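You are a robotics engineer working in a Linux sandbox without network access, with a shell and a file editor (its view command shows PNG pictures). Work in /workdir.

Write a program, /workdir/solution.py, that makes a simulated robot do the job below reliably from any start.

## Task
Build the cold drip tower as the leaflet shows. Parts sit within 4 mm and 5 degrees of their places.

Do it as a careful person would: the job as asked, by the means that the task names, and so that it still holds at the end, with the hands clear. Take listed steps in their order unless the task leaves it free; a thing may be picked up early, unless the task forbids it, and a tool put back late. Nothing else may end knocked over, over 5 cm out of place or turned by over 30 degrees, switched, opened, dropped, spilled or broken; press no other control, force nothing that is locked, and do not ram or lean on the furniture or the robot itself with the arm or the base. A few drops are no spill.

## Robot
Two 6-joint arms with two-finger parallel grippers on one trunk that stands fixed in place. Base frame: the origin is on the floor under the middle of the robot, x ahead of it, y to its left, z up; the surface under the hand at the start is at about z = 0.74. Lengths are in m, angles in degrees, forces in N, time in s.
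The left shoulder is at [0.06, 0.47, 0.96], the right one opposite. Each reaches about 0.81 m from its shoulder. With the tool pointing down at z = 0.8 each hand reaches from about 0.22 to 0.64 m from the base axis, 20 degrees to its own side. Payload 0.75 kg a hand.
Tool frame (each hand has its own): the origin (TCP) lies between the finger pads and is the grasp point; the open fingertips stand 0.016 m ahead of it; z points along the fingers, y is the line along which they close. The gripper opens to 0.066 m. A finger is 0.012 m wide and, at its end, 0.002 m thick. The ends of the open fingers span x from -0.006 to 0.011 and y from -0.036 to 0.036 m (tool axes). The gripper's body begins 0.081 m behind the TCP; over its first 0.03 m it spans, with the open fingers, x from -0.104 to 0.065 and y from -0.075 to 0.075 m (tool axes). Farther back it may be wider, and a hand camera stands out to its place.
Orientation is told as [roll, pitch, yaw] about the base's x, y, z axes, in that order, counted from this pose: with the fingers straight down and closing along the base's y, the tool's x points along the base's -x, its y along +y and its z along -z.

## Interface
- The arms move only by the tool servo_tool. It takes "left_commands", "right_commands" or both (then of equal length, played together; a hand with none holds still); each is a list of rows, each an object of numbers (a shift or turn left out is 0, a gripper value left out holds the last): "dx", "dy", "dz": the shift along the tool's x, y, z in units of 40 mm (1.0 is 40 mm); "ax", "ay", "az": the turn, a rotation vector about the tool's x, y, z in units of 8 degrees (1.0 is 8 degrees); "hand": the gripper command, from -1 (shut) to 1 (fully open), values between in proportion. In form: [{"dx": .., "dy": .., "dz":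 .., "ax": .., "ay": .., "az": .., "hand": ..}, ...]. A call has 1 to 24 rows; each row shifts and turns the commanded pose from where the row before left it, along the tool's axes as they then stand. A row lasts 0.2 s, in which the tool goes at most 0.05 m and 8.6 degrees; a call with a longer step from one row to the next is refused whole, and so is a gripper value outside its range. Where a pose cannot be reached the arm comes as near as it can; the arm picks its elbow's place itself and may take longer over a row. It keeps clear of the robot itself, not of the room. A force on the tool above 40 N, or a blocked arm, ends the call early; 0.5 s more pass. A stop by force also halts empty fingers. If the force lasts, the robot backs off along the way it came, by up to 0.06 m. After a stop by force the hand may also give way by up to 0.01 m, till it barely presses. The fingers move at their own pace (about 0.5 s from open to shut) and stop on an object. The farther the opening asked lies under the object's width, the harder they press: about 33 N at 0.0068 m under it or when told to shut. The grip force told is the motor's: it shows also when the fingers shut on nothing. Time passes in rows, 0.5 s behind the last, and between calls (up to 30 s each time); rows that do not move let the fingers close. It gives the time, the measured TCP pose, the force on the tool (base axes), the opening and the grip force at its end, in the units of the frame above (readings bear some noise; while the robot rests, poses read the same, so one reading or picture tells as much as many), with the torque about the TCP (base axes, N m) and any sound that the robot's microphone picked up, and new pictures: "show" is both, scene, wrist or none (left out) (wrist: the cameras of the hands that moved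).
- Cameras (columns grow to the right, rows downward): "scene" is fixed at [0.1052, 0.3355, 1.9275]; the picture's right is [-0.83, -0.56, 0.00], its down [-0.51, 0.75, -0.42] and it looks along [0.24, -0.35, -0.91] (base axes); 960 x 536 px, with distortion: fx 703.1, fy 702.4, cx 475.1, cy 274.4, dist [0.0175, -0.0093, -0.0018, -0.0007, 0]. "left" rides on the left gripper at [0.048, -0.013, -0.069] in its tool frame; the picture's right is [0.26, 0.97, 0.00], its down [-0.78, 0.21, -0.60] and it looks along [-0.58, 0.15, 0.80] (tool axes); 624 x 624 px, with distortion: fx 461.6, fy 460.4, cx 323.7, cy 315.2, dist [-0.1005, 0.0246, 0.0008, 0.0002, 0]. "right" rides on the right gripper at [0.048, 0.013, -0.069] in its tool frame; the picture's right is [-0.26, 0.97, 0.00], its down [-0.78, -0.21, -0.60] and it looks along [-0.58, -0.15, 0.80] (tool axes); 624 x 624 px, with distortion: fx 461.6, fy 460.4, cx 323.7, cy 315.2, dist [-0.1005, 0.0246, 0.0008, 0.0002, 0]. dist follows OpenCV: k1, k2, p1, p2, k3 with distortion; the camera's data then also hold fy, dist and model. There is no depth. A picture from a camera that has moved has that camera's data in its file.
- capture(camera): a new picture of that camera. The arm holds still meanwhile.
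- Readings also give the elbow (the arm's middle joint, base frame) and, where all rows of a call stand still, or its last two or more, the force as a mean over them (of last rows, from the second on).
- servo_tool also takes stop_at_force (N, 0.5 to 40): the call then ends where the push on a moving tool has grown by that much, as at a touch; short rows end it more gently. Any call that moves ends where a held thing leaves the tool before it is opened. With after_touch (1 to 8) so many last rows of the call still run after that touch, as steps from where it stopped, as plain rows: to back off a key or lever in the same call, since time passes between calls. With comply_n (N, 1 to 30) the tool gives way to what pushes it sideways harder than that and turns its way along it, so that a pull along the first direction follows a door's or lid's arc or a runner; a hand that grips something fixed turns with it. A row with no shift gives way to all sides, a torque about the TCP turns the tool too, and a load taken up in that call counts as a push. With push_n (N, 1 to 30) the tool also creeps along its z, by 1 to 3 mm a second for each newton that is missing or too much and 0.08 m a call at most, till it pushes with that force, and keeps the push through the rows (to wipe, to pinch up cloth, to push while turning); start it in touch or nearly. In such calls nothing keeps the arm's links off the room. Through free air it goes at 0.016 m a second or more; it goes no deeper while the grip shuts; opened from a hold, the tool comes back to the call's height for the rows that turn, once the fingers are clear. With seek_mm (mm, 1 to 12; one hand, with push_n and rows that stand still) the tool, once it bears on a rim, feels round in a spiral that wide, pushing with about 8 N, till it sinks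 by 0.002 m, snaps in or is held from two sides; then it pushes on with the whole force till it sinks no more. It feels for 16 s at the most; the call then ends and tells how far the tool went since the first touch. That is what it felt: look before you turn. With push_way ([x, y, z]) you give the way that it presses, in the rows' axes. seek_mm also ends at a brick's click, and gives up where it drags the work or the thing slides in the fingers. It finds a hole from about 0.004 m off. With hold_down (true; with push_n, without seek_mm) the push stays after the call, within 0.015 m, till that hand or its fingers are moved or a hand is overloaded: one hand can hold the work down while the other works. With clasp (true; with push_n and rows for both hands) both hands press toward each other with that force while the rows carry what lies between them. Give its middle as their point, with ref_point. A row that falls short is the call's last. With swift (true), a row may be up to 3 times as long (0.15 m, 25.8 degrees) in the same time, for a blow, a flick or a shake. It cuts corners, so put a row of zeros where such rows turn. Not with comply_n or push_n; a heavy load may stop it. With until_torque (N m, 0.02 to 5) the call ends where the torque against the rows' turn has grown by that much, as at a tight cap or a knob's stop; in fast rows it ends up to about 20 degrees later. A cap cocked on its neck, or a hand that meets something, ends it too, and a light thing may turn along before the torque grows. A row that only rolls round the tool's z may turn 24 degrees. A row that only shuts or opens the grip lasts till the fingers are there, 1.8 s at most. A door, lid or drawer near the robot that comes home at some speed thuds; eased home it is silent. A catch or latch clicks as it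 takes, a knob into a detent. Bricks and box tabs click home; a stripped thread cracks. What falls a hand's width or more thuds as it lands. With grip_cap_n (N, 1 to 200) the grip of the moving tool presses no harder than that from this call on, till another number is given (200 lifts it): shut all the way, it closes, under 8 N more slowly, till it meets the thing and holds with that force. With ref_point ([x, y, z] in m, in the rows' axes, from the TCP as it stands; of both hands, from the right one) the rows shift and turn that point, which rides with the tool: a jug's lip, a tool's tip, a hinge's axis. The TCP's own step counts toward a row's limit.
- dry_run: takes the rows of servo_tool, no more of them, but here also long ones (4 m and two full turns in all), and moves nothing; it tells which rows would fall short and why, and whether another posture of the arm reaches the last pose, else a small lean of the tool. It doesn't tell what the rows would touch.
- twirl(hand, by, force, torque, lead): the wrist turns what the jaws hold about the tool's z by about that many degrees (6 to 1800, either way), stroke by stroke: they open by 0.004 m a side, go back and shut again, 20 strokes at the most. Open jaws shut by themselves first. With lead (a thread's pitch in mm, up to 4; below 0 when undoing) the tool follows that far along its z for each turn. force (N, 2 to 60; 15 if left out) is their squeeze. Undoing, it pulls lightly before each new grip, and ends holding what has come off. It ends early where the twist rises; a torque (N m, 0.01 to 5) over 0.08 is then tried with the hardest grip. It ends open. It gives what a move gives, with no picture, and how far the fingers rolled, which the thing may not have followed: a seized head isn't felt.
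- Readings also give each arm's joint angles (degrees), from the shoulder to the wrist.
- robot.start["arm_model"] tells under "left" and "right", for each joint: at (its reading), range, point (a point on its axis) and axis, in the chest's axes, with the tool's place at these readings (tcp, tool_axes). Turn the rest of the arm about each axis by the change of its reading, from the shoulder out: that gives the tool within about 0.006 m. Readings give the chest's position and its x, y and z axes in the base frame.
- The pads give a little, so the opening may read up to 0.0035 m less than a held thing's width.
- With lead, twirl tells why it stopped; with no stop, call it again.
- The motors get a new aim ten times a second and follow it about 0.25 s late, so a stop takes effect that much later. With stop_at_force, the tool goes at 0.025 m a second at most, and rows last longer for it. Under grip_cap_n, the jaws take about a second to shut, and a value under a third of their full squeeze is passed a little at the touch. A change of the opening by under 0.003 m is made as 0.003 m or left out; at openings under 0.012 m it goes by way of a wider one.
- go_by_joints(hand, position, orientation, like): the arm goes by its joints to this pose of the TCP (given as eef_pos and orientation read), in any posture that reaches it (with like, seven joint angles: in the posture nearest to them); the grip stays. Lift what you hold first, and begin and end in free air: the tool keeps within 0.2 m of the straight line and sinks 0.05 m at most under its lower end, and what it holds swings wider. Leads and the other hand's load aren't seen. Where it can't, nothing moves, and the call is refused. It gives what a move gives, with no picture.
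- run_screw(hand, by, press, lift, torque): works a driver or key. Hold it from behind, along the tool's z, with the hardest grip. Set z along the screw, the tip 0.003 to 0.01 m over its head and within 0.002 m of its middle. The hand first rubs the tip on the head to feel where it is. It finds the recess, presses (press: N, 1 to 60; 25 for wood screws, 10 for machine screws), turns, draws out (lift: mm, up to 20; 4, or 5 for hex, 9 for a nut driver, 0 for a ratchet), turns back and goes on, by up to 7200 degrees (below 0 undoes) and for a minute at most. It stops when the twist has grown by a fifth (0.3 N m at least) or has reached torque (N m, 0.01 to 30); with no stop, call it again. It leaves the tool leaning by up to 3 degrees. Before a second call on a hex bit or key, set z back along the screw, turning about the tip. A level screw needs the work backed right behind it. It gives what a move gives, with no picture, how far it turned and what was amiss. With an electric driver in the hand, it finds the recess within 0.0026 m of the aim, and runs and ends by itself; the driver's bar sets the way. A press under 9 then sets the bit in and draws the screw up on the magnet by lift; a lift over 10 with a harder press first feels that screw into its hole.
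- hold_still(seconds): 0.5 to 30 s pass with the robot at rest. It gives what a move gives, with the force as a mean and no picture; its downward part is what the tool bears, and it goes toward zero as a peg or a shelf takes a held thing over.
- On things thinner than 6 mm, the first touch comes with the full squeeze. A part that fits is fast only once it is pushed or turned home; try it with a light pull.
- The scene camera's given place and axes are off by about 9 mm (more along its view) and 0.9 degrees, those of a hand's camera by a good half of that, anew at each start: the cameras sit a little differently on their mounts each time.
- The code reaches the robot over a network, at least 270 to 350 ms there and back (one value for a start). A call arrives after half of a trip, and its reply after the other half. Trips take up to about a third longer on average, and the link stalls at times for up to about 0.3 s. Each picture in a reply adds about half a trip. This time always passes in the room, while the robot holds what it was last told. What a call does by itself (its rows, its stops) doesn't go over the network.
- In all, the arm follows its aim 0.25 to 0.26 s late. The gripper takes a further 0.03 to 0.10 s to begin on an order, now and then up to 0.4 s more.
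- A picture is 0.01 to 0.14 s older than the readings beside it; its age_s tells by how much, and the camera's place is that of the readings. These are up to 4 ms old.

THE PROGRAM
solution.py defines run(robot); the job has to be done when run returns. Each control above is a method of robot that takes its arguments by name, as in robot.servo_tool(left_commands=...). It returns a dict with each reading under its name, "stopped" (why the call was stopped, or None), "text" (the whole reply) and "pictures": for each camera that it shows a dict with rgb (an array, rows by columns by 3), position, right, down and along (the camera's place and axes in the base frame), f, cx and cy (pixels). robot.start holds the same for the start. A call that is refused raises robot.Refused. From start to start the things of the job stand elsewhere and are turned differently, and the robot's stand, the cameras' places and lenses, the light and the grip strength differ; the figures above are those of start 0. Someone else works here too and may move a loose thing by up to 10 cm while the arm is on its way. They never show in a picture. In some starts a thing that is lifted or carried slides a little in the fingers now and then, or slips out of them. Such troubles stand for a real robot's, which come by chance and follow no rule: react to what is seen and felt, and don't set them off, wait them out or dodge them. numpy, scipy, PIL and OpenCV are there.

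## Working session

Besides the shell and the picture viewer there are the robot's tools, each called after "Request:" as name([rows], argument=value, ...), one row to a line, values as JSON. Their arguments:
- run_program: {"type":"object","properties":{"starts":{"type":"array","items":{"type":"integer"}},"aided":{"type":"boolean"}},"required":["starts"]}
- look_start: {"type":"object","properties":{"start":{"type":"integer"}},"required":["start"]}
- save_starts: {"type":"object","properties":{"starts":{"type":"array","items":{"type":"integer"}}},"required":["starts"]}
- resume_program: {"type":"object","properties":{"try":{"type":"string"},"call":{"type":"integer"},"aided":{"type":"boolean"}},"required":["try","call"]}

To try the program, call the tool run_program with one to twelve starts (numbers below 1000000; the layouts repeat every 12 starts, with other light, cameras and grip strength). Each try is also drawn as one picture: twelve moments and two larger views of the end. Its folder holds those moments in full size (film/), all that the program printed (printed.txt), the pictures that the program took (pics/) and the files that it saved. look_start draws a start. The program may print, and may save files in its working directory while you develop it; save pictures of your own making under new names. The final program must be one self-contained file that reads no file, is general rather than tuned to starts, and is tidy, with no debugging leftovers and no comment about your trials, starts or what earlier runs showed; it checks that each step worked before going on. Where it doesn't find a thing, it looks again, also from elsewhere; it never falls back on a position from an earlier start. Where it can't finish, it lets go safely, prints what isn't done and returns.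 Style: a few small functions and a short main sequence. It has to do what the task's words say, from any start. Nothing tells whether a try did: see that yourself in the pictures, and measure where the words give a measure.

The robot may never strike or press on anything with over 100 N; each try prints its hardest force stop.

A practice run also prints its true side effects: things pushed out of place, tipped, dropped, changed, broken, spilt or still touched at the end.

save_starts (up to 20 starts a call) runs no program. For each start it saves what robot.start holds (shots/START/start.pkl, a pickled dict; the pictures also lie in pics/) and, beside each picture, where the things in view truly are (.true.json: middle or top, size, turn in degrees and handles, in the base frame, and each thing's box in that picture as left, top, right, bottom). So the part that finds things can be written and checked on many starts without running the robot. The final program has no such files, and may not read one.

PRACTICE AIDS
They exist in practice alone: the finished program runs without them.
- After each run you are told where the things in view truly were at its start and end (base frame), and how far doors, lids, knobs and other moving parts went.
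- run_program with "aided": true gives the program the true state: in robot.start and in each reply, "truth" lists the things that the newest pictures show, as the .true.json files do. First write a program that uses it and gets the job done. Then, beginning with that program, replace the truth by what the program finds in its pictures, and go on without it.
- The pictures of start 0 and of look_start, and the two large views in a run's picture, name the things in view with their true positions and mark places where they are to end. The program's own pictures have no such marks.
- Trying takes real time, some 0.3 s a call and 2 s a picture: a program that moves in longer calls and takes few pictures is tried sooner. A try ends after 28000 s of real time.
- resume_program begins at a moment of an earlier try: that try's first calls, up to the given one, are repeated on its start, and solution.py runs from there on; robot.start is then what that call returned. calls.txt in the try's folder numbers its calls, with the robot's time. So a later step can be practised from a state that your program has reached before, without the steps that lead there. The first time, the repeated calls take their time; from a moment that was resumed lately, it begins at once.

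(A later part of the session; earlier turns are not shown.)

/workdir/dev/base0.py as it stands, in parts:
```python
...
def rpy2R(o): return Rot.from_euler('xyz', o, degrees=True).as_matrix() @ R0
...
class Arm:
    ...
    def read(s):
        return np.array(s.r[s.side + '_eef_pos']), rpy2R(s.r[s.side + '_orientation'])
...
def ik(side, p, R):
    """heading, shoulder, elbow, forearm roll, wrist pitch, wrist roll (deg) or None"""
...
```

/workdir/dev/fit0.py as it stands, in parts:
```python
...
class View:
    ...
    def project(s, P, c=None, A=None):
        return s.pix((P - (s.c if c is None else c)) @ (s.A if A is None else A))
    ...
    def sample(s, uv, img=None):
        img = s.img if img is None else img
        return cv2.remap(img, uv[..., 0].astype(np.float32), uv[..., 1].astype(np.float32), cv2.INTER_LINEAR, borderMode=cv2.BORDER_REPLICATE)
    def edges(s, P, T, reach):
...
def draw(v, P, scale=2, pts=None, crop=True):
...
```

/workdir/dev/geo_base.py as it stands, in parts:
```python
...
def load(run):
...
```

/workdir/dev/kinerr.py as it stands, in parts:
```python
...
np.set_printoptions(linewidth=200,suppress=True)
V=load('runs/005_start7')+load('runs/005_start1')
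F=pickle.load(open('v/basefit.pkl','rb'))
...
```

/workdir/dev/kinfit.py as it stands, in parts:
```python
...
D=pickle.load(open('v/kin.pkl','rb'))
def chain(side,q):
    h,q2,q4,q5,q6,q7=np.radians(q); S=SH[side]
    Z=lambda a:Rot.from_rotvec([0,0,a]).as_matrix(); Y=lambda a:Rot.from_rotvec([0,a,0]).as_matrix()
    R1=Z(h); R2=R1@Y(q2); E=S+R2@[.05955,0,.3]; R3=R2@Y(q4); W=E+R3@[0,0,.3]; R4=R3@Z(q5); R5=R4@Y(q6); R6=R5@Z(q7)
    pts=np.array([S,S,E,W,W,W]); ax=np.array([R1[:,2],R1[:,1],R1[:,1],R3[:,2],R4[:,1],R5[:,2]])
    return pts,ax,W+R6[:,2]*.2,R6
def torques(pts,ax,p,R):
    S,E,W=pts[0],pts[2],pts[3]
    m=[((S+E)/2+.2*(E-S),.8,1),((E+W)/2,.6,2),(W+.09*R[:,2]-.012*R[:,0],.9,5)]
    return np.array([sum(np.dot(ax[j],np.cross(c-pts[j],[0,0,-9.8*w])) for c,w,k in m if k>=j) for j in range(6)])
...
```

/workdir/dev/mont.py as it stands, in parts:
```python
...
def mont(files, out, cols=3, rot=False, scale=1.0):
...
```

```bash
cd /workdir; cat > dev/plot.py <<'EOF'
import cv2, numpy as np
def plot(series, title='', size=(300,240), eq=False):
    im=np.full((size[1],size[0],3),255,np.uint8)
    X=np.concatenate([s[0] for s in series]); Y=np.concatenate([s[1] for s in series])
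    x0,x1,y0,y1=X.min(),X.max()+1e-9,Y.min(),Y.max()+1e-9
    for (x,y),c in zip(series,[(200,0,0),(0,140,0),(0,0,220),(160,0,160),(0,140,200),(90,90,90)]*3):
        p=np.c_[10+(np.array(x)-x0)/(x1-x0)*(size[0]-20),size[1]-10-(np.array(y)-y0)/(y1-y0)*(size[1]-40)].astype(np.int32)
        cv2.polylines(im,[p],False,c,1,cv2.LINE_AA)
        for q in p: cv2.circle(im,tuple(map(int,q)),2,c,-1)
    cv2.putText(im,f'{title} y {y0:.2f}..{y1:.2f} x {x0:.1f}..{x1:.1f}',(4,14),0,0.4,(0,0,0),1,cv2.LINE_AA)
    return im
EOF
python3 - <<'EOF'
import sys; sys.path.insert(0,'dev')
exec(open('dev/base0.py').read())
from plot import plot; from mont import mont
np.set_printoptions(linewidth=200,suppress=True)
ims=[]
for run in ('runs/006_start7','runs/006_start3'):
  log,pics=pickle.load(open(run+'/log.pkl','rb'))
  for side in ('right','left'):
    S=[[] for _ in range(6)]
    for tilt in (10,25,48):
        L=[l for l in log if l[0]==side and l[1]==tilt]
        qm=lambda r:ik(side,r[side+'_eef_pos'],rpy2R(r[side+'_orientation']))
        qc=np.array([l[2] for l in L]); q=np.array([qm(l[3]) for l in L])
        cr=np.array([np.array(l[4][side+'_eef_pos'])-l[3][side+'_eef_pos'] for l in L if l[4]])*1000
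        print(run[-1],side,tilt,qc.mean(0).round(0),'lo',np.percentile(q-qc,8,axis=0).round(2),'hi',np.percentile(q-qc,92,axis=0).round(2),'creep',abs(cr).mean(0).round(2))
        for j in range(6): S[j].append((qc[:,j]-qc[:,j].mean(),(q-qc)[:,j]))
    if side=='right': ims+=[plot(S[j],f'j{j}') for j in range(6)]
mont(ims,'v/a.png',6)
mont([p[2]['rgb'][...,::-1].copy() for p in (pics[0],pics[4],pics[-2],pics[-1])],'v/b.png',4,True,.75)
print([(p[0],p[1]) for p in pics])
EOF
```

```text
7 right 10 [ 39.  -2. 120.   0.  51.  -0.] lo [-0.44  0.05  0.05 -0.23 -0.13 -0.38] hi [0.43 1.29 1.14 0.34 0.42 0.43] creep [0.22 0.2  0.58]
7 right 25 [42. 21. 92. -0. 42. -0.] lo [-0.42  0.27 -0.09 -0.27 -0.31 -0.45] hi [0.37 1.97 1.23 0.34 0.51 0.49] creep [0.3  0.25 0.35]
7 right 48 [47. 40. 53. -0. 39. -0.] lo [-0.46  0.57 -0.24 -0.21 -0.24 -0.59] hi [0.28 2.5  1.29 0.37 0.81 0.41] creep [0.08 0.23 0.32]
7 left 10 [-39.  -2. 121.  -0.  51.  -0.] lo [-0.45  0.16 -0.15 -0.32 -0.24 -0.59] hi [0.28 1.4  0.93 0.37 0.51 0.52] creep [0.42 0.22 0.32]
7 left 25 [-42.  21.  92.   0.  42.  -0.] lo [-0.39  0.23 -0.1  -0.27 -0.06 -0.49] hi [0.39 2.03 1.07 0.33 0.5  0.42] creep [0.37 0.25 0.6 ]
7 left 48 [-47.  40.  54.   0.  38.  -0.] lo [-0.44  0.55 -0.26 -0.31 -0.26 -0.58] hi [0.35 2.54 1.41 0.38 0.67 0.36] creep [0.18 0.32 0.08]
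3 right 10 [ 39.  -2. 120.   0.  51.  -0.] lo [-0.28  0.14 -0.   -0.39 -0.14 -0.43] hi [0.37 1.28 0.94 0.27 0.35 0.56] creep [0.25 0.22 0.65]
3 right 25 [42. 21. 92. -0. 42. -0.] lo [-0.36  0.34 -0.04 -0.38 -0.25 -0.49] hi [0.25 1.88 1.2  0.27 0.44 0.5 ] creep [0.47 0.3  0.28]
3 right 48 [47. 40. 53. -0. 39. -0.] lo [-0.32  0.46  0.11 -0.29 -0.22 -0.43] hi [0.24 2.49 1.25 0.28 0.66 0.38] creep [0.25 0.33 0.75]
3 left 10 [-39.  -2. 121.  -0.  51.  -0.] lo [-0.48  0.03  0.05 -0.24 -0.1  -0.46] hi [0.42 1.27 1.02 0.31 0.34 0.58] creep [0.38 0.25 0.27]
3 left 25 [-42.  21.  92.   0.  42.  -0.] lo [-0.4   0.27  0.01 -0.19 -0.08 -0.53] hi [0.41 1.89 1.07 0.33 0.43 0.39] creep [0.22 0.18 0.37]
3 left 48 [-47.  40.  54.   0.  38.  -0.] lo [-0.41  0.42  0.11 -0.17 -0.26 -0.42] hi [0.42 2.37 1.35 0.43 0.52 0.46] creep [0.28 0.33 0.18]
[('right', 0.066), ('right', 0.0501), ('right', 0.033), ('right', 0.016), ('right', 0.0), ('right', 0.0658), ('left', 0.066), ('left', 0.0501), ('left', 0.033), ('left', 0.017), ('left', 0.0), ('left', 0.0658), ('other', 0), ('other', 90)]
```

View /workdir/v/a.png

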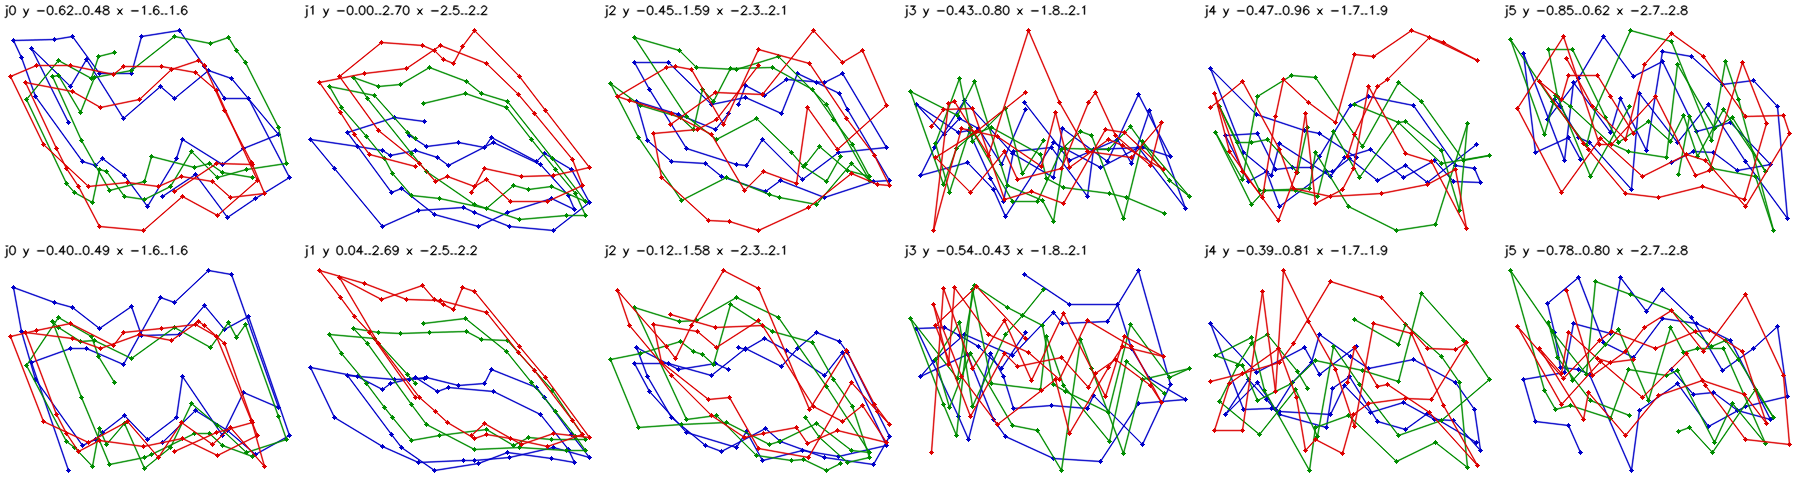

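View /workdir/v/b.png

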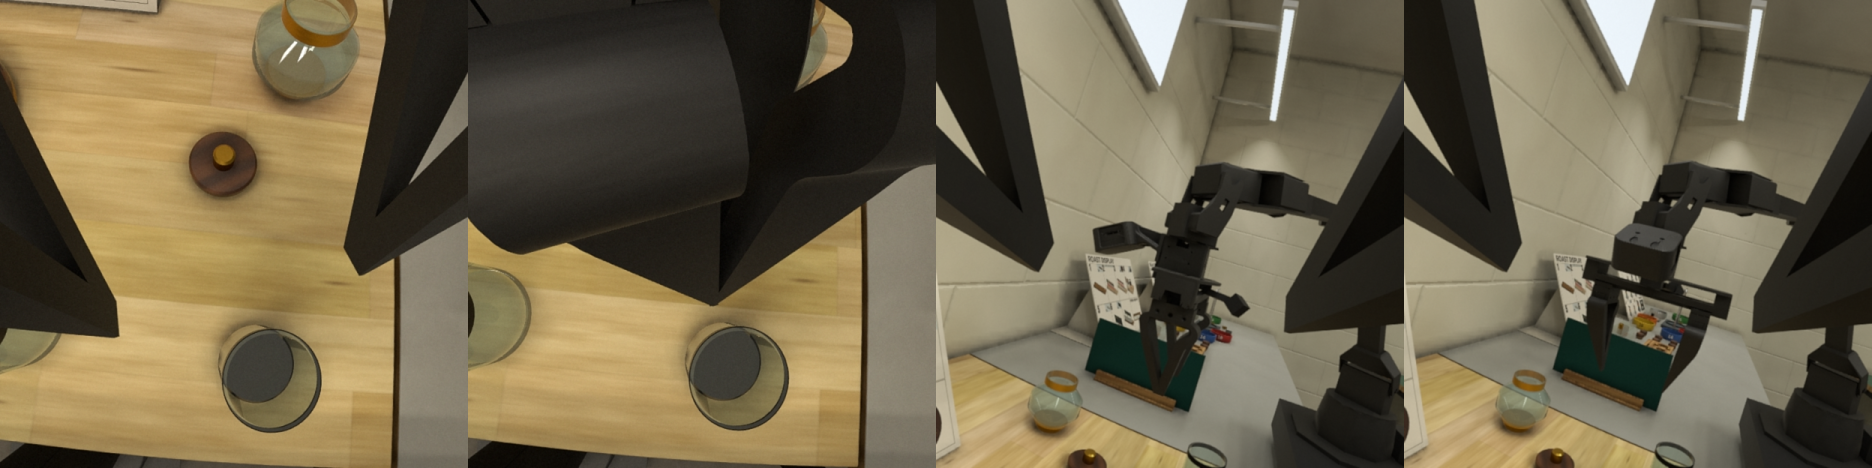

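```bash
cd /workdir; python3 - <<'EOF'
import sys; sys.path.insert(0,'dev')
exec(open('dev/base0.py').read())
from plot import plot; from mont import mont
np.set_printoptions(linewidth=200,suppress=True)
log,pics=pickle.load(open('runs/006_start7/log.pkl','rb'))
side='right'
L=[l for l in log if l[0]==side and l[1]==25]
qm=lambda r:ik(side,r[side+'_eef_pos'],rpy2R(r[side+'_orientation']))
for l in L[:20]:
    print(l[3]['time'],(l[2]-L[0][2]).round(2),(qm(l[3])-l[2]).round(2),(qm(l[4])-qm(l[3])).round(2) if l[4] else '')
mont([p[2]['rgb'][...,::-1].copy() for p in (pics[1],pics[2],pics[3])],'v/b.png',3,True,1)
print([ (p[2]['position']) for p in pics[:6]])
EOF
```

```text
63.6 [0. 0. 0. 0. 0. 0.] [ 0.35  1.23  0.22  0.12  0.27 -0.44] [-0.   -0.01  0.05 -0.06 -0.03  0.14]
66.0 [-0.17 -0.14  0.21 -0.29 -0.13  0.22] [ 0.33  1.32  0.41 -0.08 -0.06 -0.01] 
67.0 [-0.25 -0.68  0.66 -0.51 -0.52  0.66] [ 0.21  1.81  0.16  0.32  0.18 -0.4 ] 
68.0 [-0.63 -1.44  1.   -0.97 -0.72  1.51] [ 0.31  1.93  0.1   0.11  0.15 -0.46] 
69.0 [-0.99 -1.23  0.73 -1.14 -0.91  1.86] [ 0.09  1.66  0.43  0.5   0.16 -0.85] 
70.0 [-0.53 -0.81  0.44 -1.47 -1.14  1.17] [-0.37  1.27  0.67  0.1   0.42  0.11] 
71.0 [-0.44 -0.52  0.11 -1.29 -0.62  0.93] [-0.41  0.97  0.99 -0.2  -0.19  0.39] [ 0.1  -0.06  0.01  0.07  0.05 -0.14]
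73.4 [-0.24 -0.38 -0.52 -0.99 -0.16  0.65] [-0.47  0.77  1.2   0.2  -0.19 -0.19] 
74.4 [-0.17 -0.06 -1.17 -0.42  0.13 -0.12] [-0.29  0.47  1.19 -0.25 -0.23  0.54] 
75.4 [-0.08  0.4  -1.45 -0.08  0.34 -0.94] [-0.3   0.43  0.86 -0.25  0.23  0.62] 
76.4 [ 0.12  1.17 -1.62  0.26  0.68 -1.61] [-0.44  0.29  0.98  0.07 -0.1   0.04] 
77.4 [ 0.35  1.62 -1.76  0.52  1.19 -1.79] [-0.46  0.6   0.57  0.17  0.3  -0.23] 
78.6 [ 0.63  1.88 -1.97  0.67  1.75 -2.44] [-0.39  0.55  0.7   0.15  0.    0.1 ] [ 0.06  0.09 -0.01 -0.32  0.11  0.01]
81.1 [ 0.87  2.25 -2.58  1.1   2.37 -3.28] [-0.19  0.59  0.82 -0.36  0.06  0.55] 
82.2 [ 1.16  2.82 -3.06  1.36  2.03 -2.6 ] [-0.34  0.38  1.05  0.12  0.02 -0.15] 
83.2 [ 1.49  2.27 -2.62  2.01  1.49 -2.4 ] [-0.29  0.96  0.49 -0.22  0.45  0.14] 
84.2 [ 1.94  1.52 -1.94  1.73  1.19 -2.1 ] [-0.25  1.73 -0.15 -0.13  0.59  0.05] 
85.2 [ 1.85  1.09 -1.24  1.19  0.72 -1.32] [-0.06  1.84  0.09  0.2   0.13 -0.21] 
86.2 [ 1.48  0.84 -0.57  0.9   0.11 -0.96] [ 0.3   2.01 -0.08  0.07  0.62 -0.27] [-0.02 -0.02  0.04  0.01 -0.01 -0.03]
88.6 [ 1.37  0.22 -0.41  0.3  -0.21 -0.24] [ 0.36  2.19 -0.12  0.07  0.64 -0.32] 
[array([ 0.3432, -0.2411,  1.0301]), array([ 0.3431, -0.2414,  1.0299]), array([ 0.3429, -0.242 ,  1.0294]), array([ 0.3428, -0.2417,  1.0287]), array([ 0.3425, -0.2422,  1.0289]), array([ 0.3426, -0.2422,  1.0285])]
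```

View /workdir/v/b.png

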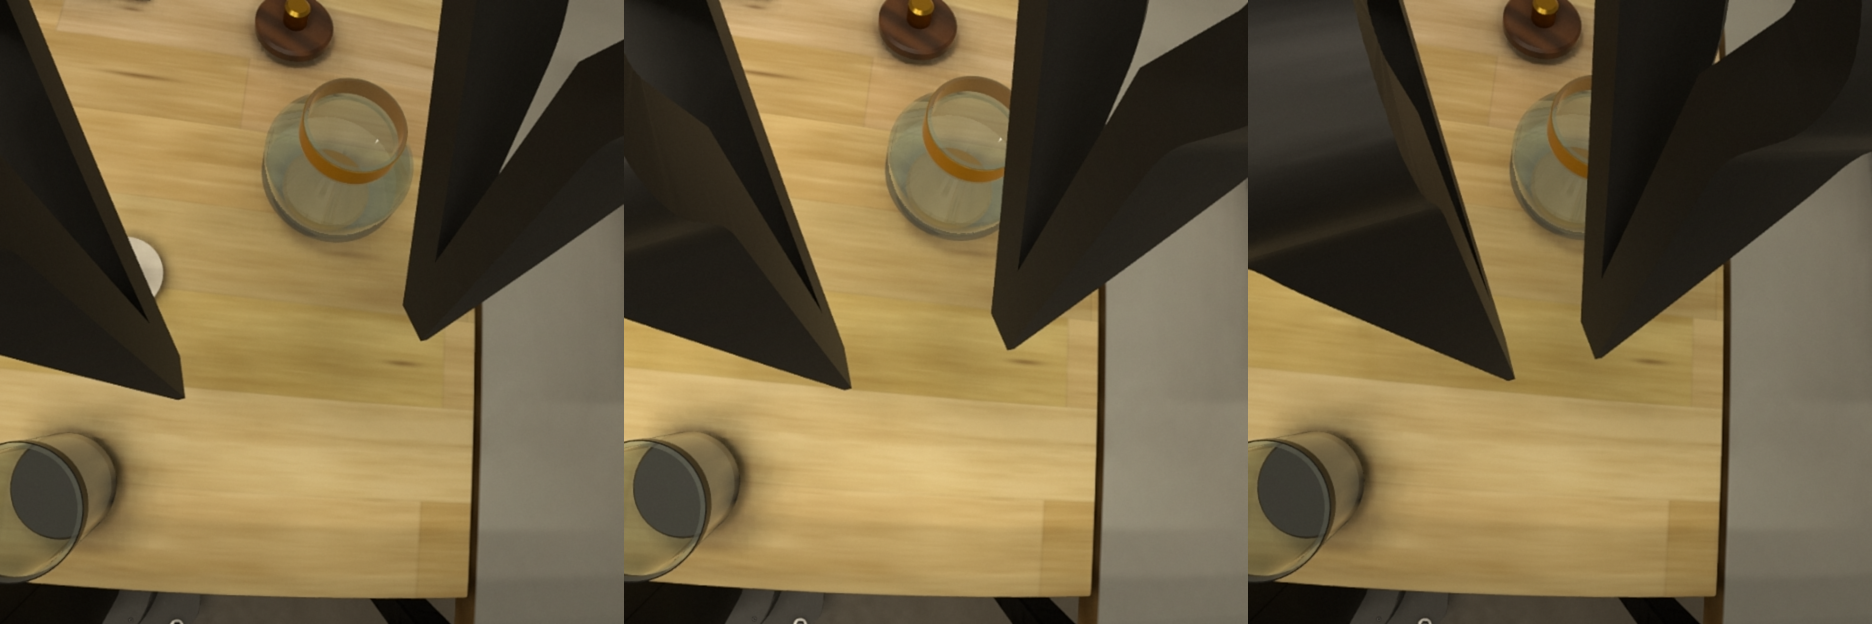

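```bash
cd /workdir; cat > dev/geo_finger.py <<'EOF'
import sys; sys.path.insert(0,'dev')
from fit0 import *; from mont import mont
exec(open('dev/base0.py').read())
np.set_printoptions(linewidth=200,suppress=True)
def corners(v):
    g=v.img.max(2); thr=np.percentile(g[:200],50)*.55
    m=(g<thr).astype(np.uint8); m=cv2.morphologyEx(m,cv2.MORPH_OPEN,np.ones((3,3)))
    n,lab=cv2.connectedComponents(m); ids=[i for i in set(lab[-1]) if i and (lab==i).sum()>8000]
    out=[]
    for i in ids:
        c=max(cv2.findContours((lab==i).astype(np.uint8),cv2.RETR_EXTERNAL,cv2.CHAIN_APPROX_NONE)[0],key=len)
        out.append(cv2.approxPolyDP(c,1.6,True)[:,0])
    return out
for run in ('runs/006_start7','runs/006_start3'):
    log,pics=pickle.load(open(run+'/log.pkl','rb'))
    for side,op,pic,r in pics[:12]:
        if op<.01: continue
        v=View(pic); R=rpy2R(r[side+'_orientation']); p=np.array(r[side+'_eef_pos'])
        if op>.0659: print('mount',R.T@(v.c-p),(R.T@v.A).T.round(4).tolist())
        if run[-1]=='7': print(side,op,[c.tolist() for c in corners(v)])
EOF
python3 dev/geo_finger.py
```

```text
mount [ 0.04796781  0.01306998 -0.07016869] [[-0.2556, 0.9668, -0.0002], [-0.7764, -0.2054, -0.5958], [-0.5761, -0.1521, 0.8031]]
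right 0.066 [[[623, 0], [453, 0], [449, 4], [443, 4], [439, 0], [149, 0], [143, 195], [143, 304], [131, 314], [0, 399], [0, 553], [89, 443], [96, 438], [31, 573], [15, 623], [138, 623], [144, 581], [148, 571], [151, 623], [155, 623], [152, 528], [187, 331], [187, 324], [169, 292], [163, 293], [151, 301], [148, 300], [150, 126], [155, 27], [169, 24], [250, 25], [300, 23], [383, 25], [593, 39], [591, 44], [605, 43], [623, 46]]]
right 0.0499 [[[623, 0], [454, 0], [449, 5], [444, 5], [439, 0], [150, 0], [144, 161], [142, 321], [0, 419], [0, 583], [45, 561], [122, 453], [120, 462], [71, 568], [61, 596], [55, 623], [180, 623], [205, 420], [220, 318], [203, 284], [196, 285], [150, 316], [148, 314], [150, 141], [155, 29], [158, 25], [317, 24], [410, 27], [587, 39], [595, 42], [593, 46], [610, 45], [623, 48]], [[440, 226], [445, 268], [527, 455], [595, 623], [623, 623], [623, 269], [449, 225]]]
right 0.0331 [[[623, 0], [455, 0], [448, 7], [442, 5], [439, 0], [151, 0], [144, 174], [143, 339], [0, 445], [0, 619], [10, 611], [105, 557], [140, 501], [139, 509], [109, 582], [100, 623], [228, 623], [255, 309], [240, 275], [235, 275], [153, 334], [148, 333], [151, 126], [155, 36], [158, 27], [173, 25], [389, 27], [594, 41], [597, 43], [596, 46], [623, 48]], [[399, 235], [398, 242], [407, 283], [461, 427], [529, 622], [623, 623], [623, 306], [416, 238]]]
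right 0.017 [[[623, 0], [455, 0], [450, 6], [443, 6], [439, 0], [150, 0], [147, 33], [143, 171], [142, 364], [30, 455], [9, 469], [0, 471], [0, 623], [76, 623], [79, 616], [90, 605], [144, 568], [147, 569], [148, 599], [144, 623], [275, 623], [287, 389], [289, 300], [276, 266], [271, 266], [153, 357], [147, 358], [148, 193], [155, 29], [158, 26], [388, 27], [594, 41], [595, 46], [623, 48]], [[358, 245], [368, 285], [470, 623], [623, 623], [623, 355], [436, 273], [365, 244]]]
right 0.0658 [[[623, 0], [456, 0], [451, 8], [442, 7], [439, 0], [354, 0], [346, 8], [341, 0], [151, 1], [144, 174], [143, 305], [0, 400], [0, 553], [91, 441], [97, 437], [32, 572], [22, 598], [16, 623], [139, 623], [146, 581], [148, 583], [149, 623], [153, 623], [150, 543], [187, 333], [187, 323], [169, 292], [163, 293], [152, 301], [148, 300], [150, 154], [156, 30], [170, 27], [249, 28], [296, 26], [397, 29], [595, 43], [598, 45], [597, 48], [623, 50]]]
mount [ 0.04827307 -0.01284777 -0.06976916] [[0.2552, 0.9669, -0.0006], [-0.7765, 0.2046, -0.5959], [-0.5761, 0.1526, 0.803]]
left 0.066 [[[510, 62], [502, 69], [485, 104], [480, 107], [479, 129], [471, 134], [471, 137], [484, 136], [497, 144], [506, 157], [509, 169], [507, 188], [494, 203], [494, 205], [500, 203], [503, 205], [504, 244], [499, 241], [494, 232], [487, 233], [485, 231], [486, 209], [477, 209], [476, 223], [477, 233], [486, 236], [506, 267], [489, 261], [470, 295], [507, 477], [506, 485], [504, 486], [485, 467], [449, 424], [438, 423], [434, 425], [427, 434], [427, 442], [461, 489], [450, 501], [451, 511], [517, 609], [527, 611], [526, 606], [528, 605], [534, 623], [623, 623], [623, 513], [554, 386], [556, 382], [623, 451], [623, 332], [620, 334], [530, 283], [518, 274], [514, 266], [513, 192], [518, 181], [520, 167], [511, 139], [510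, 96], [513, 62]]]
left 0.0499 [[[284, 224], [277, 226], [267, 224], [260, 227], [259, 236], [251, 249], [241, 258], [229, 262], [229, 264], [246, 263], [250, 268], [249, 270], [230, 276], [201, 281], [198, 280], [198, 276], [205, 264], [218, 264], [218, 262], [207, 260], [207, 254], [214, 238], [219, 195], [214, 193], [195, 195], [194, 192], [191, 192], [183, 198], [0, 229], [0, 623], [52, 623], [127, 437], [192, 288], [196, 284], [201, 286], [206, 293], [240, 292], [243, 294], [250, 293], [251, 296], [255, 296], [282, 251], [286, 237]], [[455, 253], [440, 283], [438, 295], [452, 372], [460, 433], [457, 434], [449, 425], [440, 425], [431, 432], [429, 443], [464, 492], [453, 502], [452, 511], [479, 551], [490, 623], [622, 623], [623, 592], [611, 580], [606, 570], [603, 555], [592, 527], [523, 388], [525, 387], [623, 501], [623, 349], [463, 255]]]
left 0.0331 [[[304, 193], [277, 207], [264, 208], [262, 204], [252, 202], [235, 208], [183, 218], [181, 216], [182, 210], [180, 210], [178, 218], [0, 262], [0, 623], [121, 623], [216, 349], [219, 345], [250, 344], [258, 334], [256, 312], [253, 312], [245, 320], [229, 318], [235, 300], [239, 294], [257, 296], [262, 284], [283, 251], [286, 237], [286, 218]], [[418, 244], [403, 278], [402, 285], [438, 595], [436, 598], [434, 597], [422, 572], [422, 557], [416, 551], [406, 550], [404, 547], [410, 545], [417, 548], [378, 466], [372, 460], [361, 459], [353, 463], [349, 470], [349, 478], [381, 571], [392, 583], [406, 623], [574, 623], [562, 564], [555, 541], [495, 407], [501, 411], [564, 497], [623, 519], [623, 367], [426, 246]]]
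left 0.0161 [[[295, 200], [279, 209], [259, 211], [260, 215], [276, 215], [273, 219], [191, 245], [186, 242], [186, 238], [182, 235], [181, 212], [179, 212], [177, 218], [181, 238], [179, 244], [175, 243], [159, 249], [160, 252], [157, 256], [57, 290], [50, 290], [0, 276], [0, 623], [188, 623], [196, 587], [302, 219], [302, 214], [290, 212]], [[379, 235], [365, 273], [377, 463], [370, 460], [361, 460], [354, 463], [349, 470], [349, 479], [381, 573], [386, 581], [388, 623], [526, 623], [526, 618], [530, 616], [528, 610], [534, 604], [543, 613], [535, 623], [623, 623], [623, 391], [387, 236]]]
mount [ 0.04840696 -0.01281488 -0.06941214] [[0.256, 0.9667, 0.001], [-0.7755, 0.206, -0.5968], [-0.5772, 0.152, 0.8024]]
left 0.066 [[[508, 68], [499, 77], [484, 110], [480, 112], [478, 135], [468, 141], [470, 143], [478, 140], [493, 145], [506, 162], [509, 173], [507, 192], [496, 209], [501, 208], [503, 210], [504, 249], [500, 248], [494, 238], [484, 236], [486, 215], [477, 215], [477, 238], [486, 242], [500, 263], [488, 261], [470, 296], [503, 455], [508, 492], [506, 494], [499, 488], [448, 430], [440, 429], [435, 431], [429, 437], [427, 447], [462, 496], [451, 508], [452, 518], [519, 618], [529, 619], [529, 613], [534, 623], [623, 623], [623, 513], [554, 386], [556, 382], [623, 451], [623, 334], [619, 334], [531, 282], [545, 272], [549, 263], [549, 250], [531, 216], [529, 216], [528, 223], [529, 247], [524, 260], [528, 269], [527, 277], [520, 276], [514, 271], [512, 199], [519, 180], [519, 168], [509, 142], [511, 136], [509, 124], [511, 90], [509, 81], [512, 73], [511, 68]]]
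mount [ 0.04809525  0.01277154 -0.070353  ] [[-0.2568, 0.9665, -0.0011], [-0.7752, -0.2067, -0.597], [-0.5772, -0.1524, 0.8023]]
mount [ 0.04836826 -0.01278592 -0.06985214] [[0.2558, 0.9667, -0.001], [-0.7759, 0.2047, -0.5967], [-0.5766, 0.1534, 0.8025]]
```

```bash
cd /workdir; cat > dev/geo_finger.py <<'EOF'
import sys; sys.path.insert(0,'dev')
from fit0 import *; from mont import mont
exec(open('dev/base0.py').read())
np.set_printoptions(linewidth=200,suppress=True)
names='xa xb sa sb t0 ts yin sin xa2 xb2 sa2 sb2'.split()
G=np.array([-4,6,300,300,2,350,0,0,0,0,0,0])/1000
def verts(G,op,sg,L=.03):
    xa,xb,sa,sb,t0,ts,yin,si,xa2,xb2,sa2,sb2=G
    return np.array([[x,sg*(op/2+y),.016-s] for s in (0,L) for y,xs in ((yin+si*s,(xa-sa*s,xb+sb*s)),(yin+t0+ts*s,(xa+xa2-(sa+sa2)*s,xb+xb2+(sb+sb2)*s))) for x in xs])
def layout(v,G):
    out=[]
    for sg in (-1,1):
        h=cv2.convexHull(v.project(verts(G,v.op,sg)).astype(np.float32),returnPoints=False)[:,0]
        for a,b in zip(h,np.roll(h,1)):
            if min(a,b)<4:
                V=verts(G,v.op,sg); n=int(np.linalg.norm(v.project(V[a])-v.project(V[b]))/5)
                out+=[(sg,a,b,t) for t in (np.arange(n)+.5)/max(n,1)]
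    return np.array(out)
def model(v,G,L):
    V=np.array([verts(G,v.op,-1),verts(G,v.op,1)]); k=(L[:,0]>0).astype(int); a=V[k,L[:,1].astype(int)]; b=V[k,L[:,2].astype(int)]
    return a+(b-a)*L[:,3:],b-a
def nominal(side):
    s=1 if side=='right' else -1
    A=np.array([[-.2556*s,.9668,0],[-.776,-.2055*s,-.5963],[-.5765,-.1524*s,.8027]]).T; u,_,vt=np.linalg.svd(A)
    return np.array([.0482,.0129*s,-.0698]),u@vt
cams=[]
for run in ('runs/006_start7','runs/006_start3'):
    log,pics=pickle.load(open(run+'/log.pkl','rb'))
    for sd in ('right','left'):
        Vs=[]
        for side,op,pic,r in pics[:12]:
            if op<.01 or side!=sd: continue
            v=View(pic); v.op=op; v.c0,v.A0=nominal(side); v.c,v.A=v.c0.copy(),v.A0.copy(); Vs.append(v)
        cams.append(Vs)
X=np.zeros((len(cams),6))
def setcam(v,x): v.c=v.c0+x[:3]; v.A=Rot.from_rotvec(x[3:]).as_matrix()@v.A0
for i,Vs in enumerate(cams):
    best=[]
    for d in np.mgrid[-8:9:1,-8:9:1,-8:9:2].reshape(3,-1).T/1000:
        s=0
        for v in Vs[:3:2]:
            if not hasattr(v,'P'):
                v.P,T=model(v,G,layout(v,G)); uv=v.project(v.P); t=v.project(v.P+1e-3*T)-uv; v.n=(t/np.linalg.norm(t,axis=1,keepdims=True))[:,::-1]*[1,-1]; v.g=np.log(cv2.GaussianBlur(v.img[...,0],(0,0),2)+20)
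            uv=v.project(v.P-d); s+=(v.sample((uv-5*v.n)[None],v.g)-v.sample((uv+5*v.n)[None],v.g)).mean()
        best.append((abs(s),tuple(d)))
    X[i,:3]=max(best)[1]; print(max(best))
for reach in (16,12,9,6,4,3,2,2):
    data=[]
    for i,Vs in enumerate(cams):
        for v in Vs:
            setcam(v,X[i]); L=layout(v,G); P,T=model(v,G,L); q,n,w=v.edges(P,T/np.linalg.norm(T,axis=1,keepdims=True),reach); data.append((i,v,L,q,n,w))
    def f(z):
        g=z[:12]; x=z[12:].reshape(-1,6); out=[x[:,:3].ravel()/.003*2,x[:,3:].ravel()/.006*2,g[8:10]/.001,g[10:]/.05,g[6:7]/.0005]
        for i,v,L,q,n,w in data:
            setcam(v,x[i]); out.append(w*((v.project(model(v,g,L)[0])-q)*n).sum(1))
        return np.concatenate(out)
    r=least_squares(f,np.r_[G,X.ravel()],loss='soft_l1',f_scale=max(.4,reach/6),x_scale='jac',max_nfev=12); G=r.x[:12]; X=r.x[12:].reshape(-1,6); f(r.x)
    print(reach,np.median(abs(r.fun)).round(2),dict(zip(names,(G*1000).round(1).tolist())))
print(X[:,:3]*1000,np.degrees(X[:,3:]))
mont([draw(v,model(v,G,layout(v,G))[0],1,crop=False)[150:480] for Vs in cams[:2] for v in Vs[:4:1]][::1][:6],'v/a.png',3)
EOF
python3 dev/geo_finger.py
```

```text
(np.float32(1.4416804), (np.float64(0.001), np.float64(-0.001), np.float64(0.008)))
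(np.float32(1.178056), (np.float64(-0.005), np.float64(0.0), np.float64(0.008)))
(np.float32(1.3265431), (np.float64(-0.007), np.float64(0.002), np.float64(0.006)))
(np.float32(1.3908944), (np.float64(-0.006), np.float64(0.002), np.float64(0.008)))
16 0.17 {'xa': 0.6, 'xb': 10.3, 'sa': 372.0, 'sb': 288.3, 't0': 2.3, 'ts': 445.7, 'yin': 0.0, 'sin': 104.1, 'xa2': 0.0, 'xb2': -0.2, 'sa2': -0.0, 'sb2': -87.6}
12 0.13 {'xa': 0.4, 'xb': 10.6, 'sa': 355.9, 'sb': 285.0, 't0': 2.0, 'ts': 435.0, 'yin': -0.1, 'sin': 99.1, 'xa2': -0.0, 'xb2': -0.3, 'sa2': 0.0, 'sb2': -81.7}
9 0.12 {'xa': 0.6, 'xb': 10.8, 'sa': 356.0, 'sb': 284.3, 't0': 1.9, 'ts': 440.5, 'yin': -0.1, 'sin': 98.9, 'xa2': 0.0, 'xb2': -0.2, 'sa2': -0.0, 'sb2': -83.7}
6 0.12 {'xa': 0.7, 'xb': 10.9, 'sa': 356.3, 'sb': 283.8, 't0': 1.9, 'ts': 439.7, 'yin': -0.1, 'sin': 99.1, 'xa2': -0.0, 'xb2': -0.3, 'sa2': -0.0, 'sb2': -83.0}
4 0.12 {'xa': 0.8, 'xb': 11.0, 'sa': 356.2, 'sb': 284.0, 't0': 1.9, 'ts': 440.3, 'yin': -0.1, 'sin': 99.0, 'xa2': 0.0, 'xb2': -0.2, 'sa2': 0.0, 'sb2': -83.3}
3 0.11 {'xa': 0.8, 'xb': 11.0, 'sa': 356.1, 'sb': 284.0, 't0': 1.9, 'ts': 439.6, 'yin': -0.1, 'sin': 99.0, 'xa2': 0.0, 'xb2': -0.3, 'sa2': -0.0, 'sb2': -83.0}
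2 0.11 {'xa': 0.9, 'xb': 11.0, 'sa': 356.1, 'sb': 284.4, 't0': 1.9, 'ts': 440.1, 'yin': -0.1, 'sin': 99.0, 'xa2': 0.0, 'xb2': -0.2, 'sa2': 0.0, 'sb2': -83.7}
2 0.11 {'xa': 0.9, 'xb': 11.0, 'sa': 356.3, 'sb': 284.2, 't0': 1.9, 'ts': 439.5, 'yin': -0.1, 'sin': 99.1, 'xa2': 0.0, 'xb2': -0.3, 'sa2': 0.0, 'sb2': -83.2}
[[ 6.36251552  0.48541335  3.50453075]
 [ 1.15997785 -1.15278327 -0.41623137]
 [-1.54570012  1.71534621  2.37126371]
 [-1.85710214  1.96074852  3.94937581]] [[-0.14123319  0.03741256  0.38677483]
 [-0.03494363 -0.00650279  0.11137553]
 [-0.33423624 -0.40271931  0.0822226 ]
 [ 0.15091669  0.64774114  0.07666737]]
```

View /workdir/v/a.png

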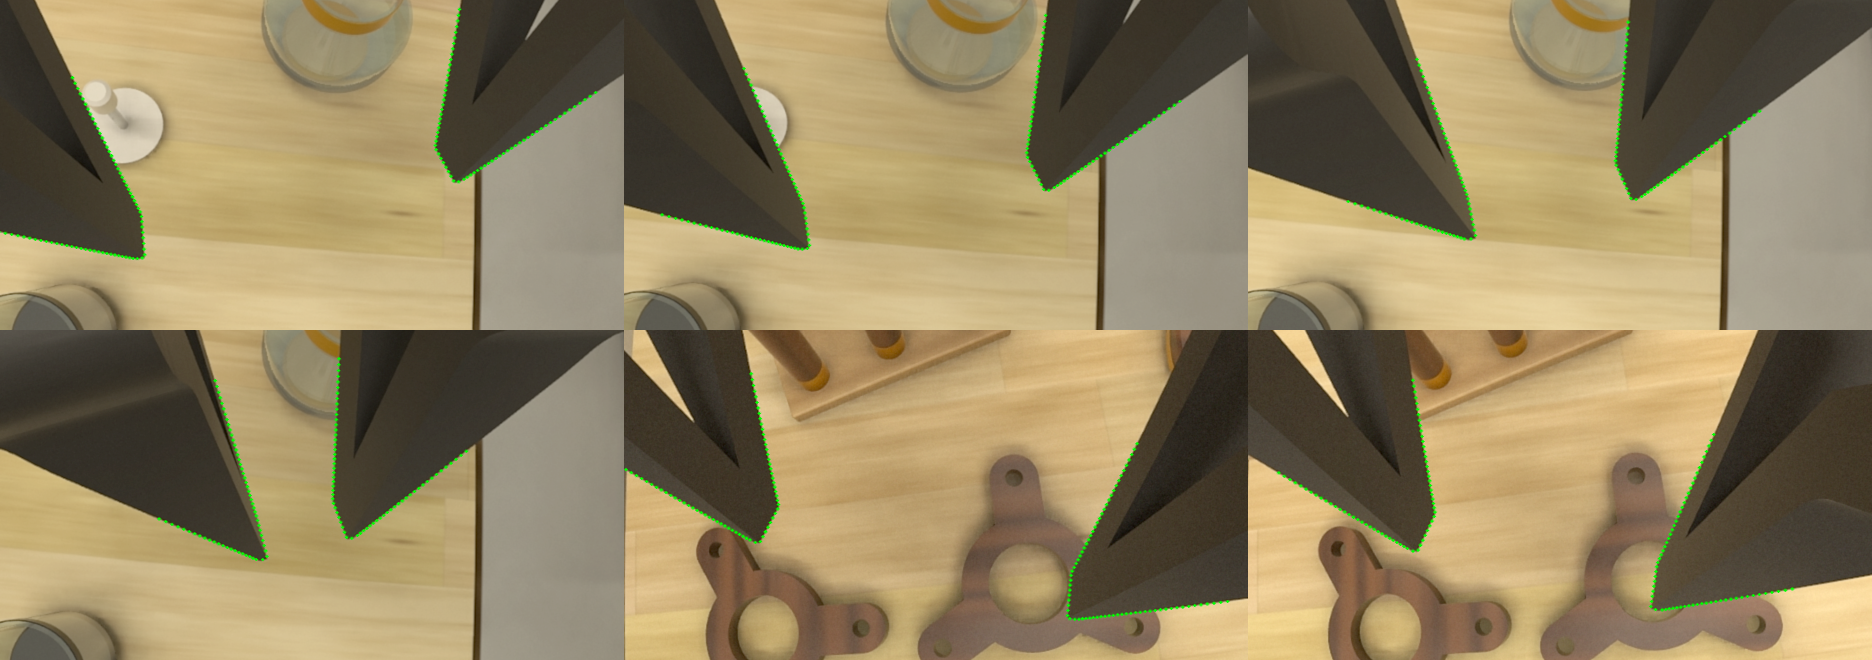

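```bash
cd /workdir
python3 - <<'EOF'
import sys; sys.path.insert(0,'dev')
from fit0 import *; from mont import mont
exec(open('dev/base0.py').read())
log,pics=pickle.load(open('runs/006_start7/log.pkl','rb'))
ims=[]
for k,ax in ((-2,0),(-1,1)):
    _,_,pic,r=pics[k]; v=View(pic); R=rpy2R(r['right_orientation']); p=np.array(r['right_eef_pos'])
    im=cv2.resize((255*(v.rgb[...,::-1]/255.)**.55).astype('uint8'),None,fx=3,fy=3,interpolation=cv2.INTER_CUBIC)
    for a in range(-120,121,20):
        for z in range(-240,21,20):
            d=np.zeros(3); d[ax]=a; d[2]=z
            u=(v.project(p+R@d/1000)+.5)*3
            cv2.circle(im,tuple(u.astype(int)),3 if a and z%100 else 5,(0,255,0) if a and z%100 else (0,0,255),-1)
    u=(v.project(p+R@[0,0,-.1])*3).astype(int)
    ims.append(cv2.rotate(im[max(0,u[1]-480):u[1]+440,u[0]-420:u[0]+420],cv2.ROTATE_180))
mont(ims,'v/a.png',2)
# stand: triangulate its corners from scene pictures
def ray(s,uv):
    v=View(pickle.load(open(f'shots/{s}/start.pkl','rb'))['pictures']['scene']); return v.c,v.A@v.ray([uv])[0]
def tri(obs):
    A=np.zeros((3,3)); b=np.zeros(3)
    for s,uv in obs:
        c,d=ray(s,uv); d/=np.linalg.norm(d); M=np.eye(3)-np.outer(d,d); A+=M; b+=M@c
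    return np.linalg.solve(A,b).round(3)
print('front right',tri([(0,(718,117)),(2,(875,433)),(3,(740,107)),(7,(805,166)),(9,(694,48)),(11,(660,118)),(5,(942,358))]))
print('front left',tri([(1,(123,104)),(2,(146,320)),(3,(417,483)),(6,(138,281)),(10,(375,418))]))
EOF
```

```text
front right [ 0.174 -0.583  0.856]
front left [0.174 0.584 0.837]
```

View /workdir/v/a.png

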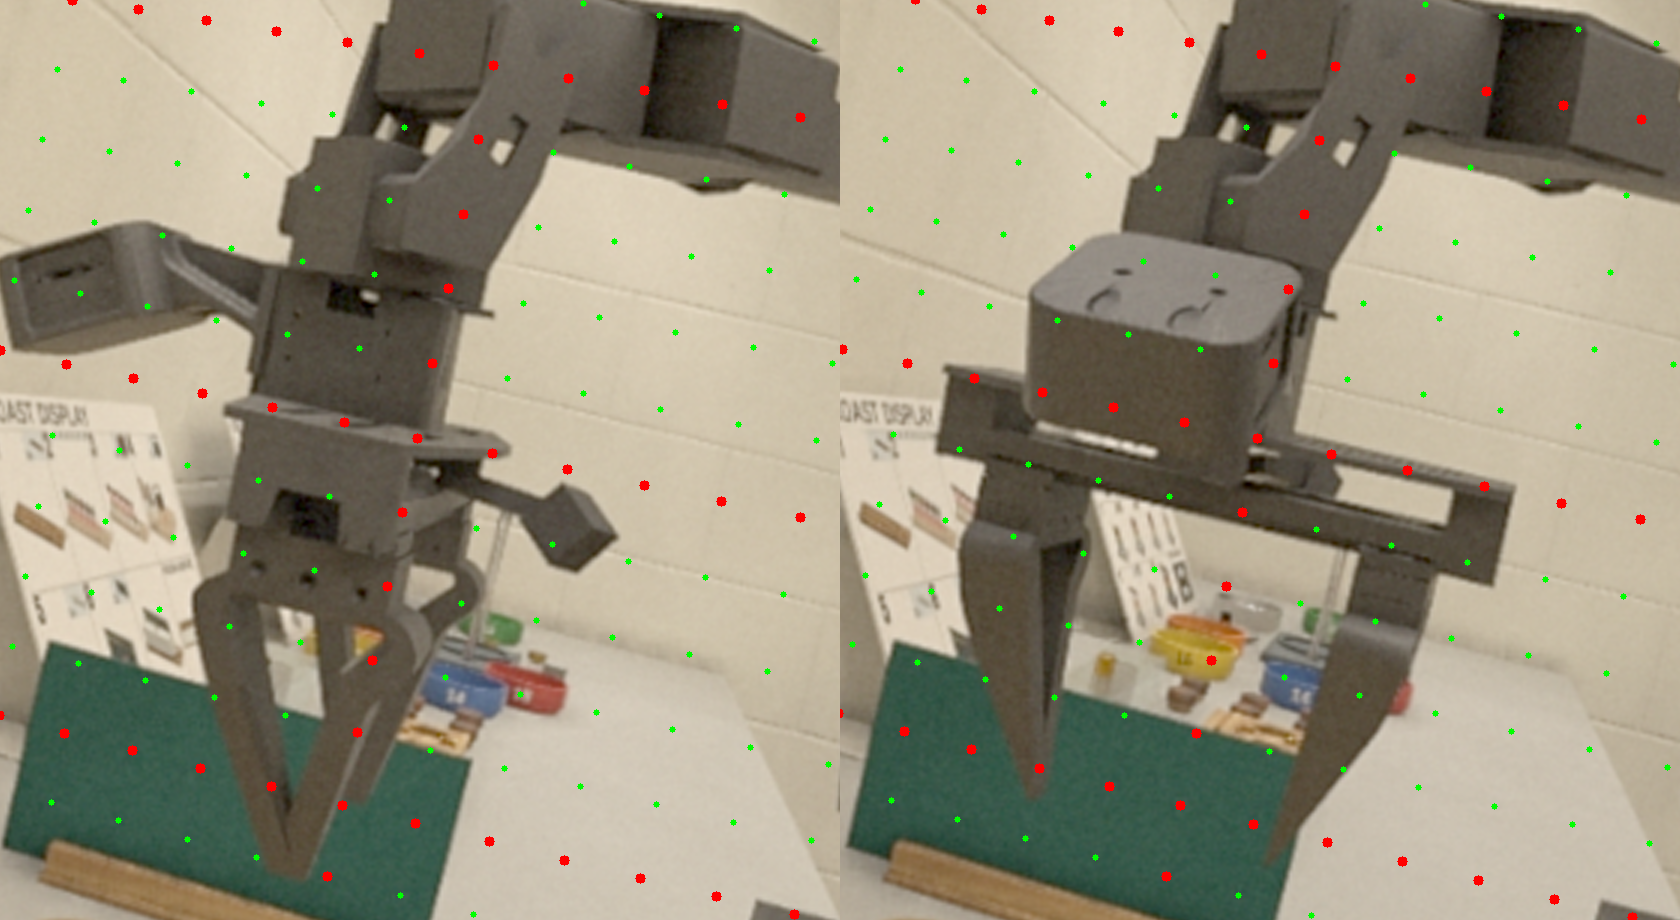

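```bash
cd /workdir
python3 - <<'EOF'
import sys; sys.path.insert(0,'dev')
exec(open('dev/base0.py').read())
src=open('dev/kinfit.py').read(); exec(src[src.index('def chain'):src.index('for run in')])
np.set_printoptions(linewidth=200,suppress=True)
rows=[]
for run in ('runs/006_start7','runs/006_start3'):
    log,pics=pickle.load(open(run+'/log.pkl','rb'))
    qs=[ik(l[0],l[3][l[0]+'_eef_pos'],rpy2R(l[3][l[0]+'_orientation'])) for l in log]
    for k in range(3,len(log)):
        l=log[k]
        if log[k-3][:2]!=l[:2]: continue
        s=np.where((np.sign(l[2]-log[k-1][2])==np.sign(log[k-1][2]-log[k-2][2]))&(np.sign(l[2]-log[k-1][2])==np.sign(log[k-3+1][2]-log[k-3][2]))&(abs(qs[k]-qs[k-1])>.12),np.sign(l[2]-log[k-1][2]),0)
        rows.append((s,torques(*chain(l[0],qs[k])),qs[k]-l[2],0))
for run in ('runs/005_start7','runs/005_start1'):
    L=pickle.load(open(run+'/log.pkl','rb')); prev=None
    for e in L:
        sd=e['side']; r=e['r0']; qc=ik(sd,e['p'],e['R']); q=ik(sd,r[sd+'_eef_pos'],rpy2R(r[sd+'_orientation']))
        if prev is not None and prev[0]==sd and q is not None and abs(q[4])>20: rows.append((np.where(abs(qc-prev[1])>4,np.sign(qc-prev[1]),0),torques(*chain(sd,q)),q-qc,1))
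        prev=(sd,qc)
for src_ in (0,1):
  for j in range(6):
    R=[(s[j],t[j],e[j]) for s,t,e,k in rows if s[j] and k==src_]; s,t,e=np.array(R).T
    X=np.c_[np.ones(len(s)),t,-s,-s*abs(t)] if j in(1,2,4) else np.c_[t,-s] if j==3 else np.c_[np.ones(len(s)),-s]
    x=np.linalg.lstsq(X,e,rcond=None)[0]; print(src_,j,len(s),'tau',t.min().round(2),t.max().round(2),x.round(3),'rms',(e-X@x).std().round(3))
EOF
```

```text
0 0 247 tau 0.0 0.0 [-0.027  0.289] rms 0.113
0 1 233 tau 4.2 9.15 [-0.054  0.171  0.163  0.082] rms 0.135
0 2 262 tau 3.12 4.2 [-0.069  0.173  0.275  0.043] rms 0.237
0 3 246 tau -0.02 0.02 [-6.823  0.106] rms 0.208
0 4 257 tau 0.18 0.68 [ 0.083  0.146  0.141 -0.053] rms 0.236
0 5 259 tau -0.01 0.01 [-0.028  0.24 ] rms 0.258
1 0 62 tau 0.0 0.0 [0.017 0.206] rms 0.117
1 1 73 tau 4.86 9.48 [0.091 0.146 0.342 0.063] rms 0.16
1 2 78 tau 2.83 3.8 [ 1.585 -0.301  1.894 -0.363] rms 0.279
1 3 36 tau -0.51 0.31 [0.927 0.209] rms 0.171
1 4 80 tau -0.24 0.42 [-0.053  1.007  0.177 -0.076] rms 0.236
1 5 78 tau -0.08 0.09 [-0.021  0.445] rms 0.208
```

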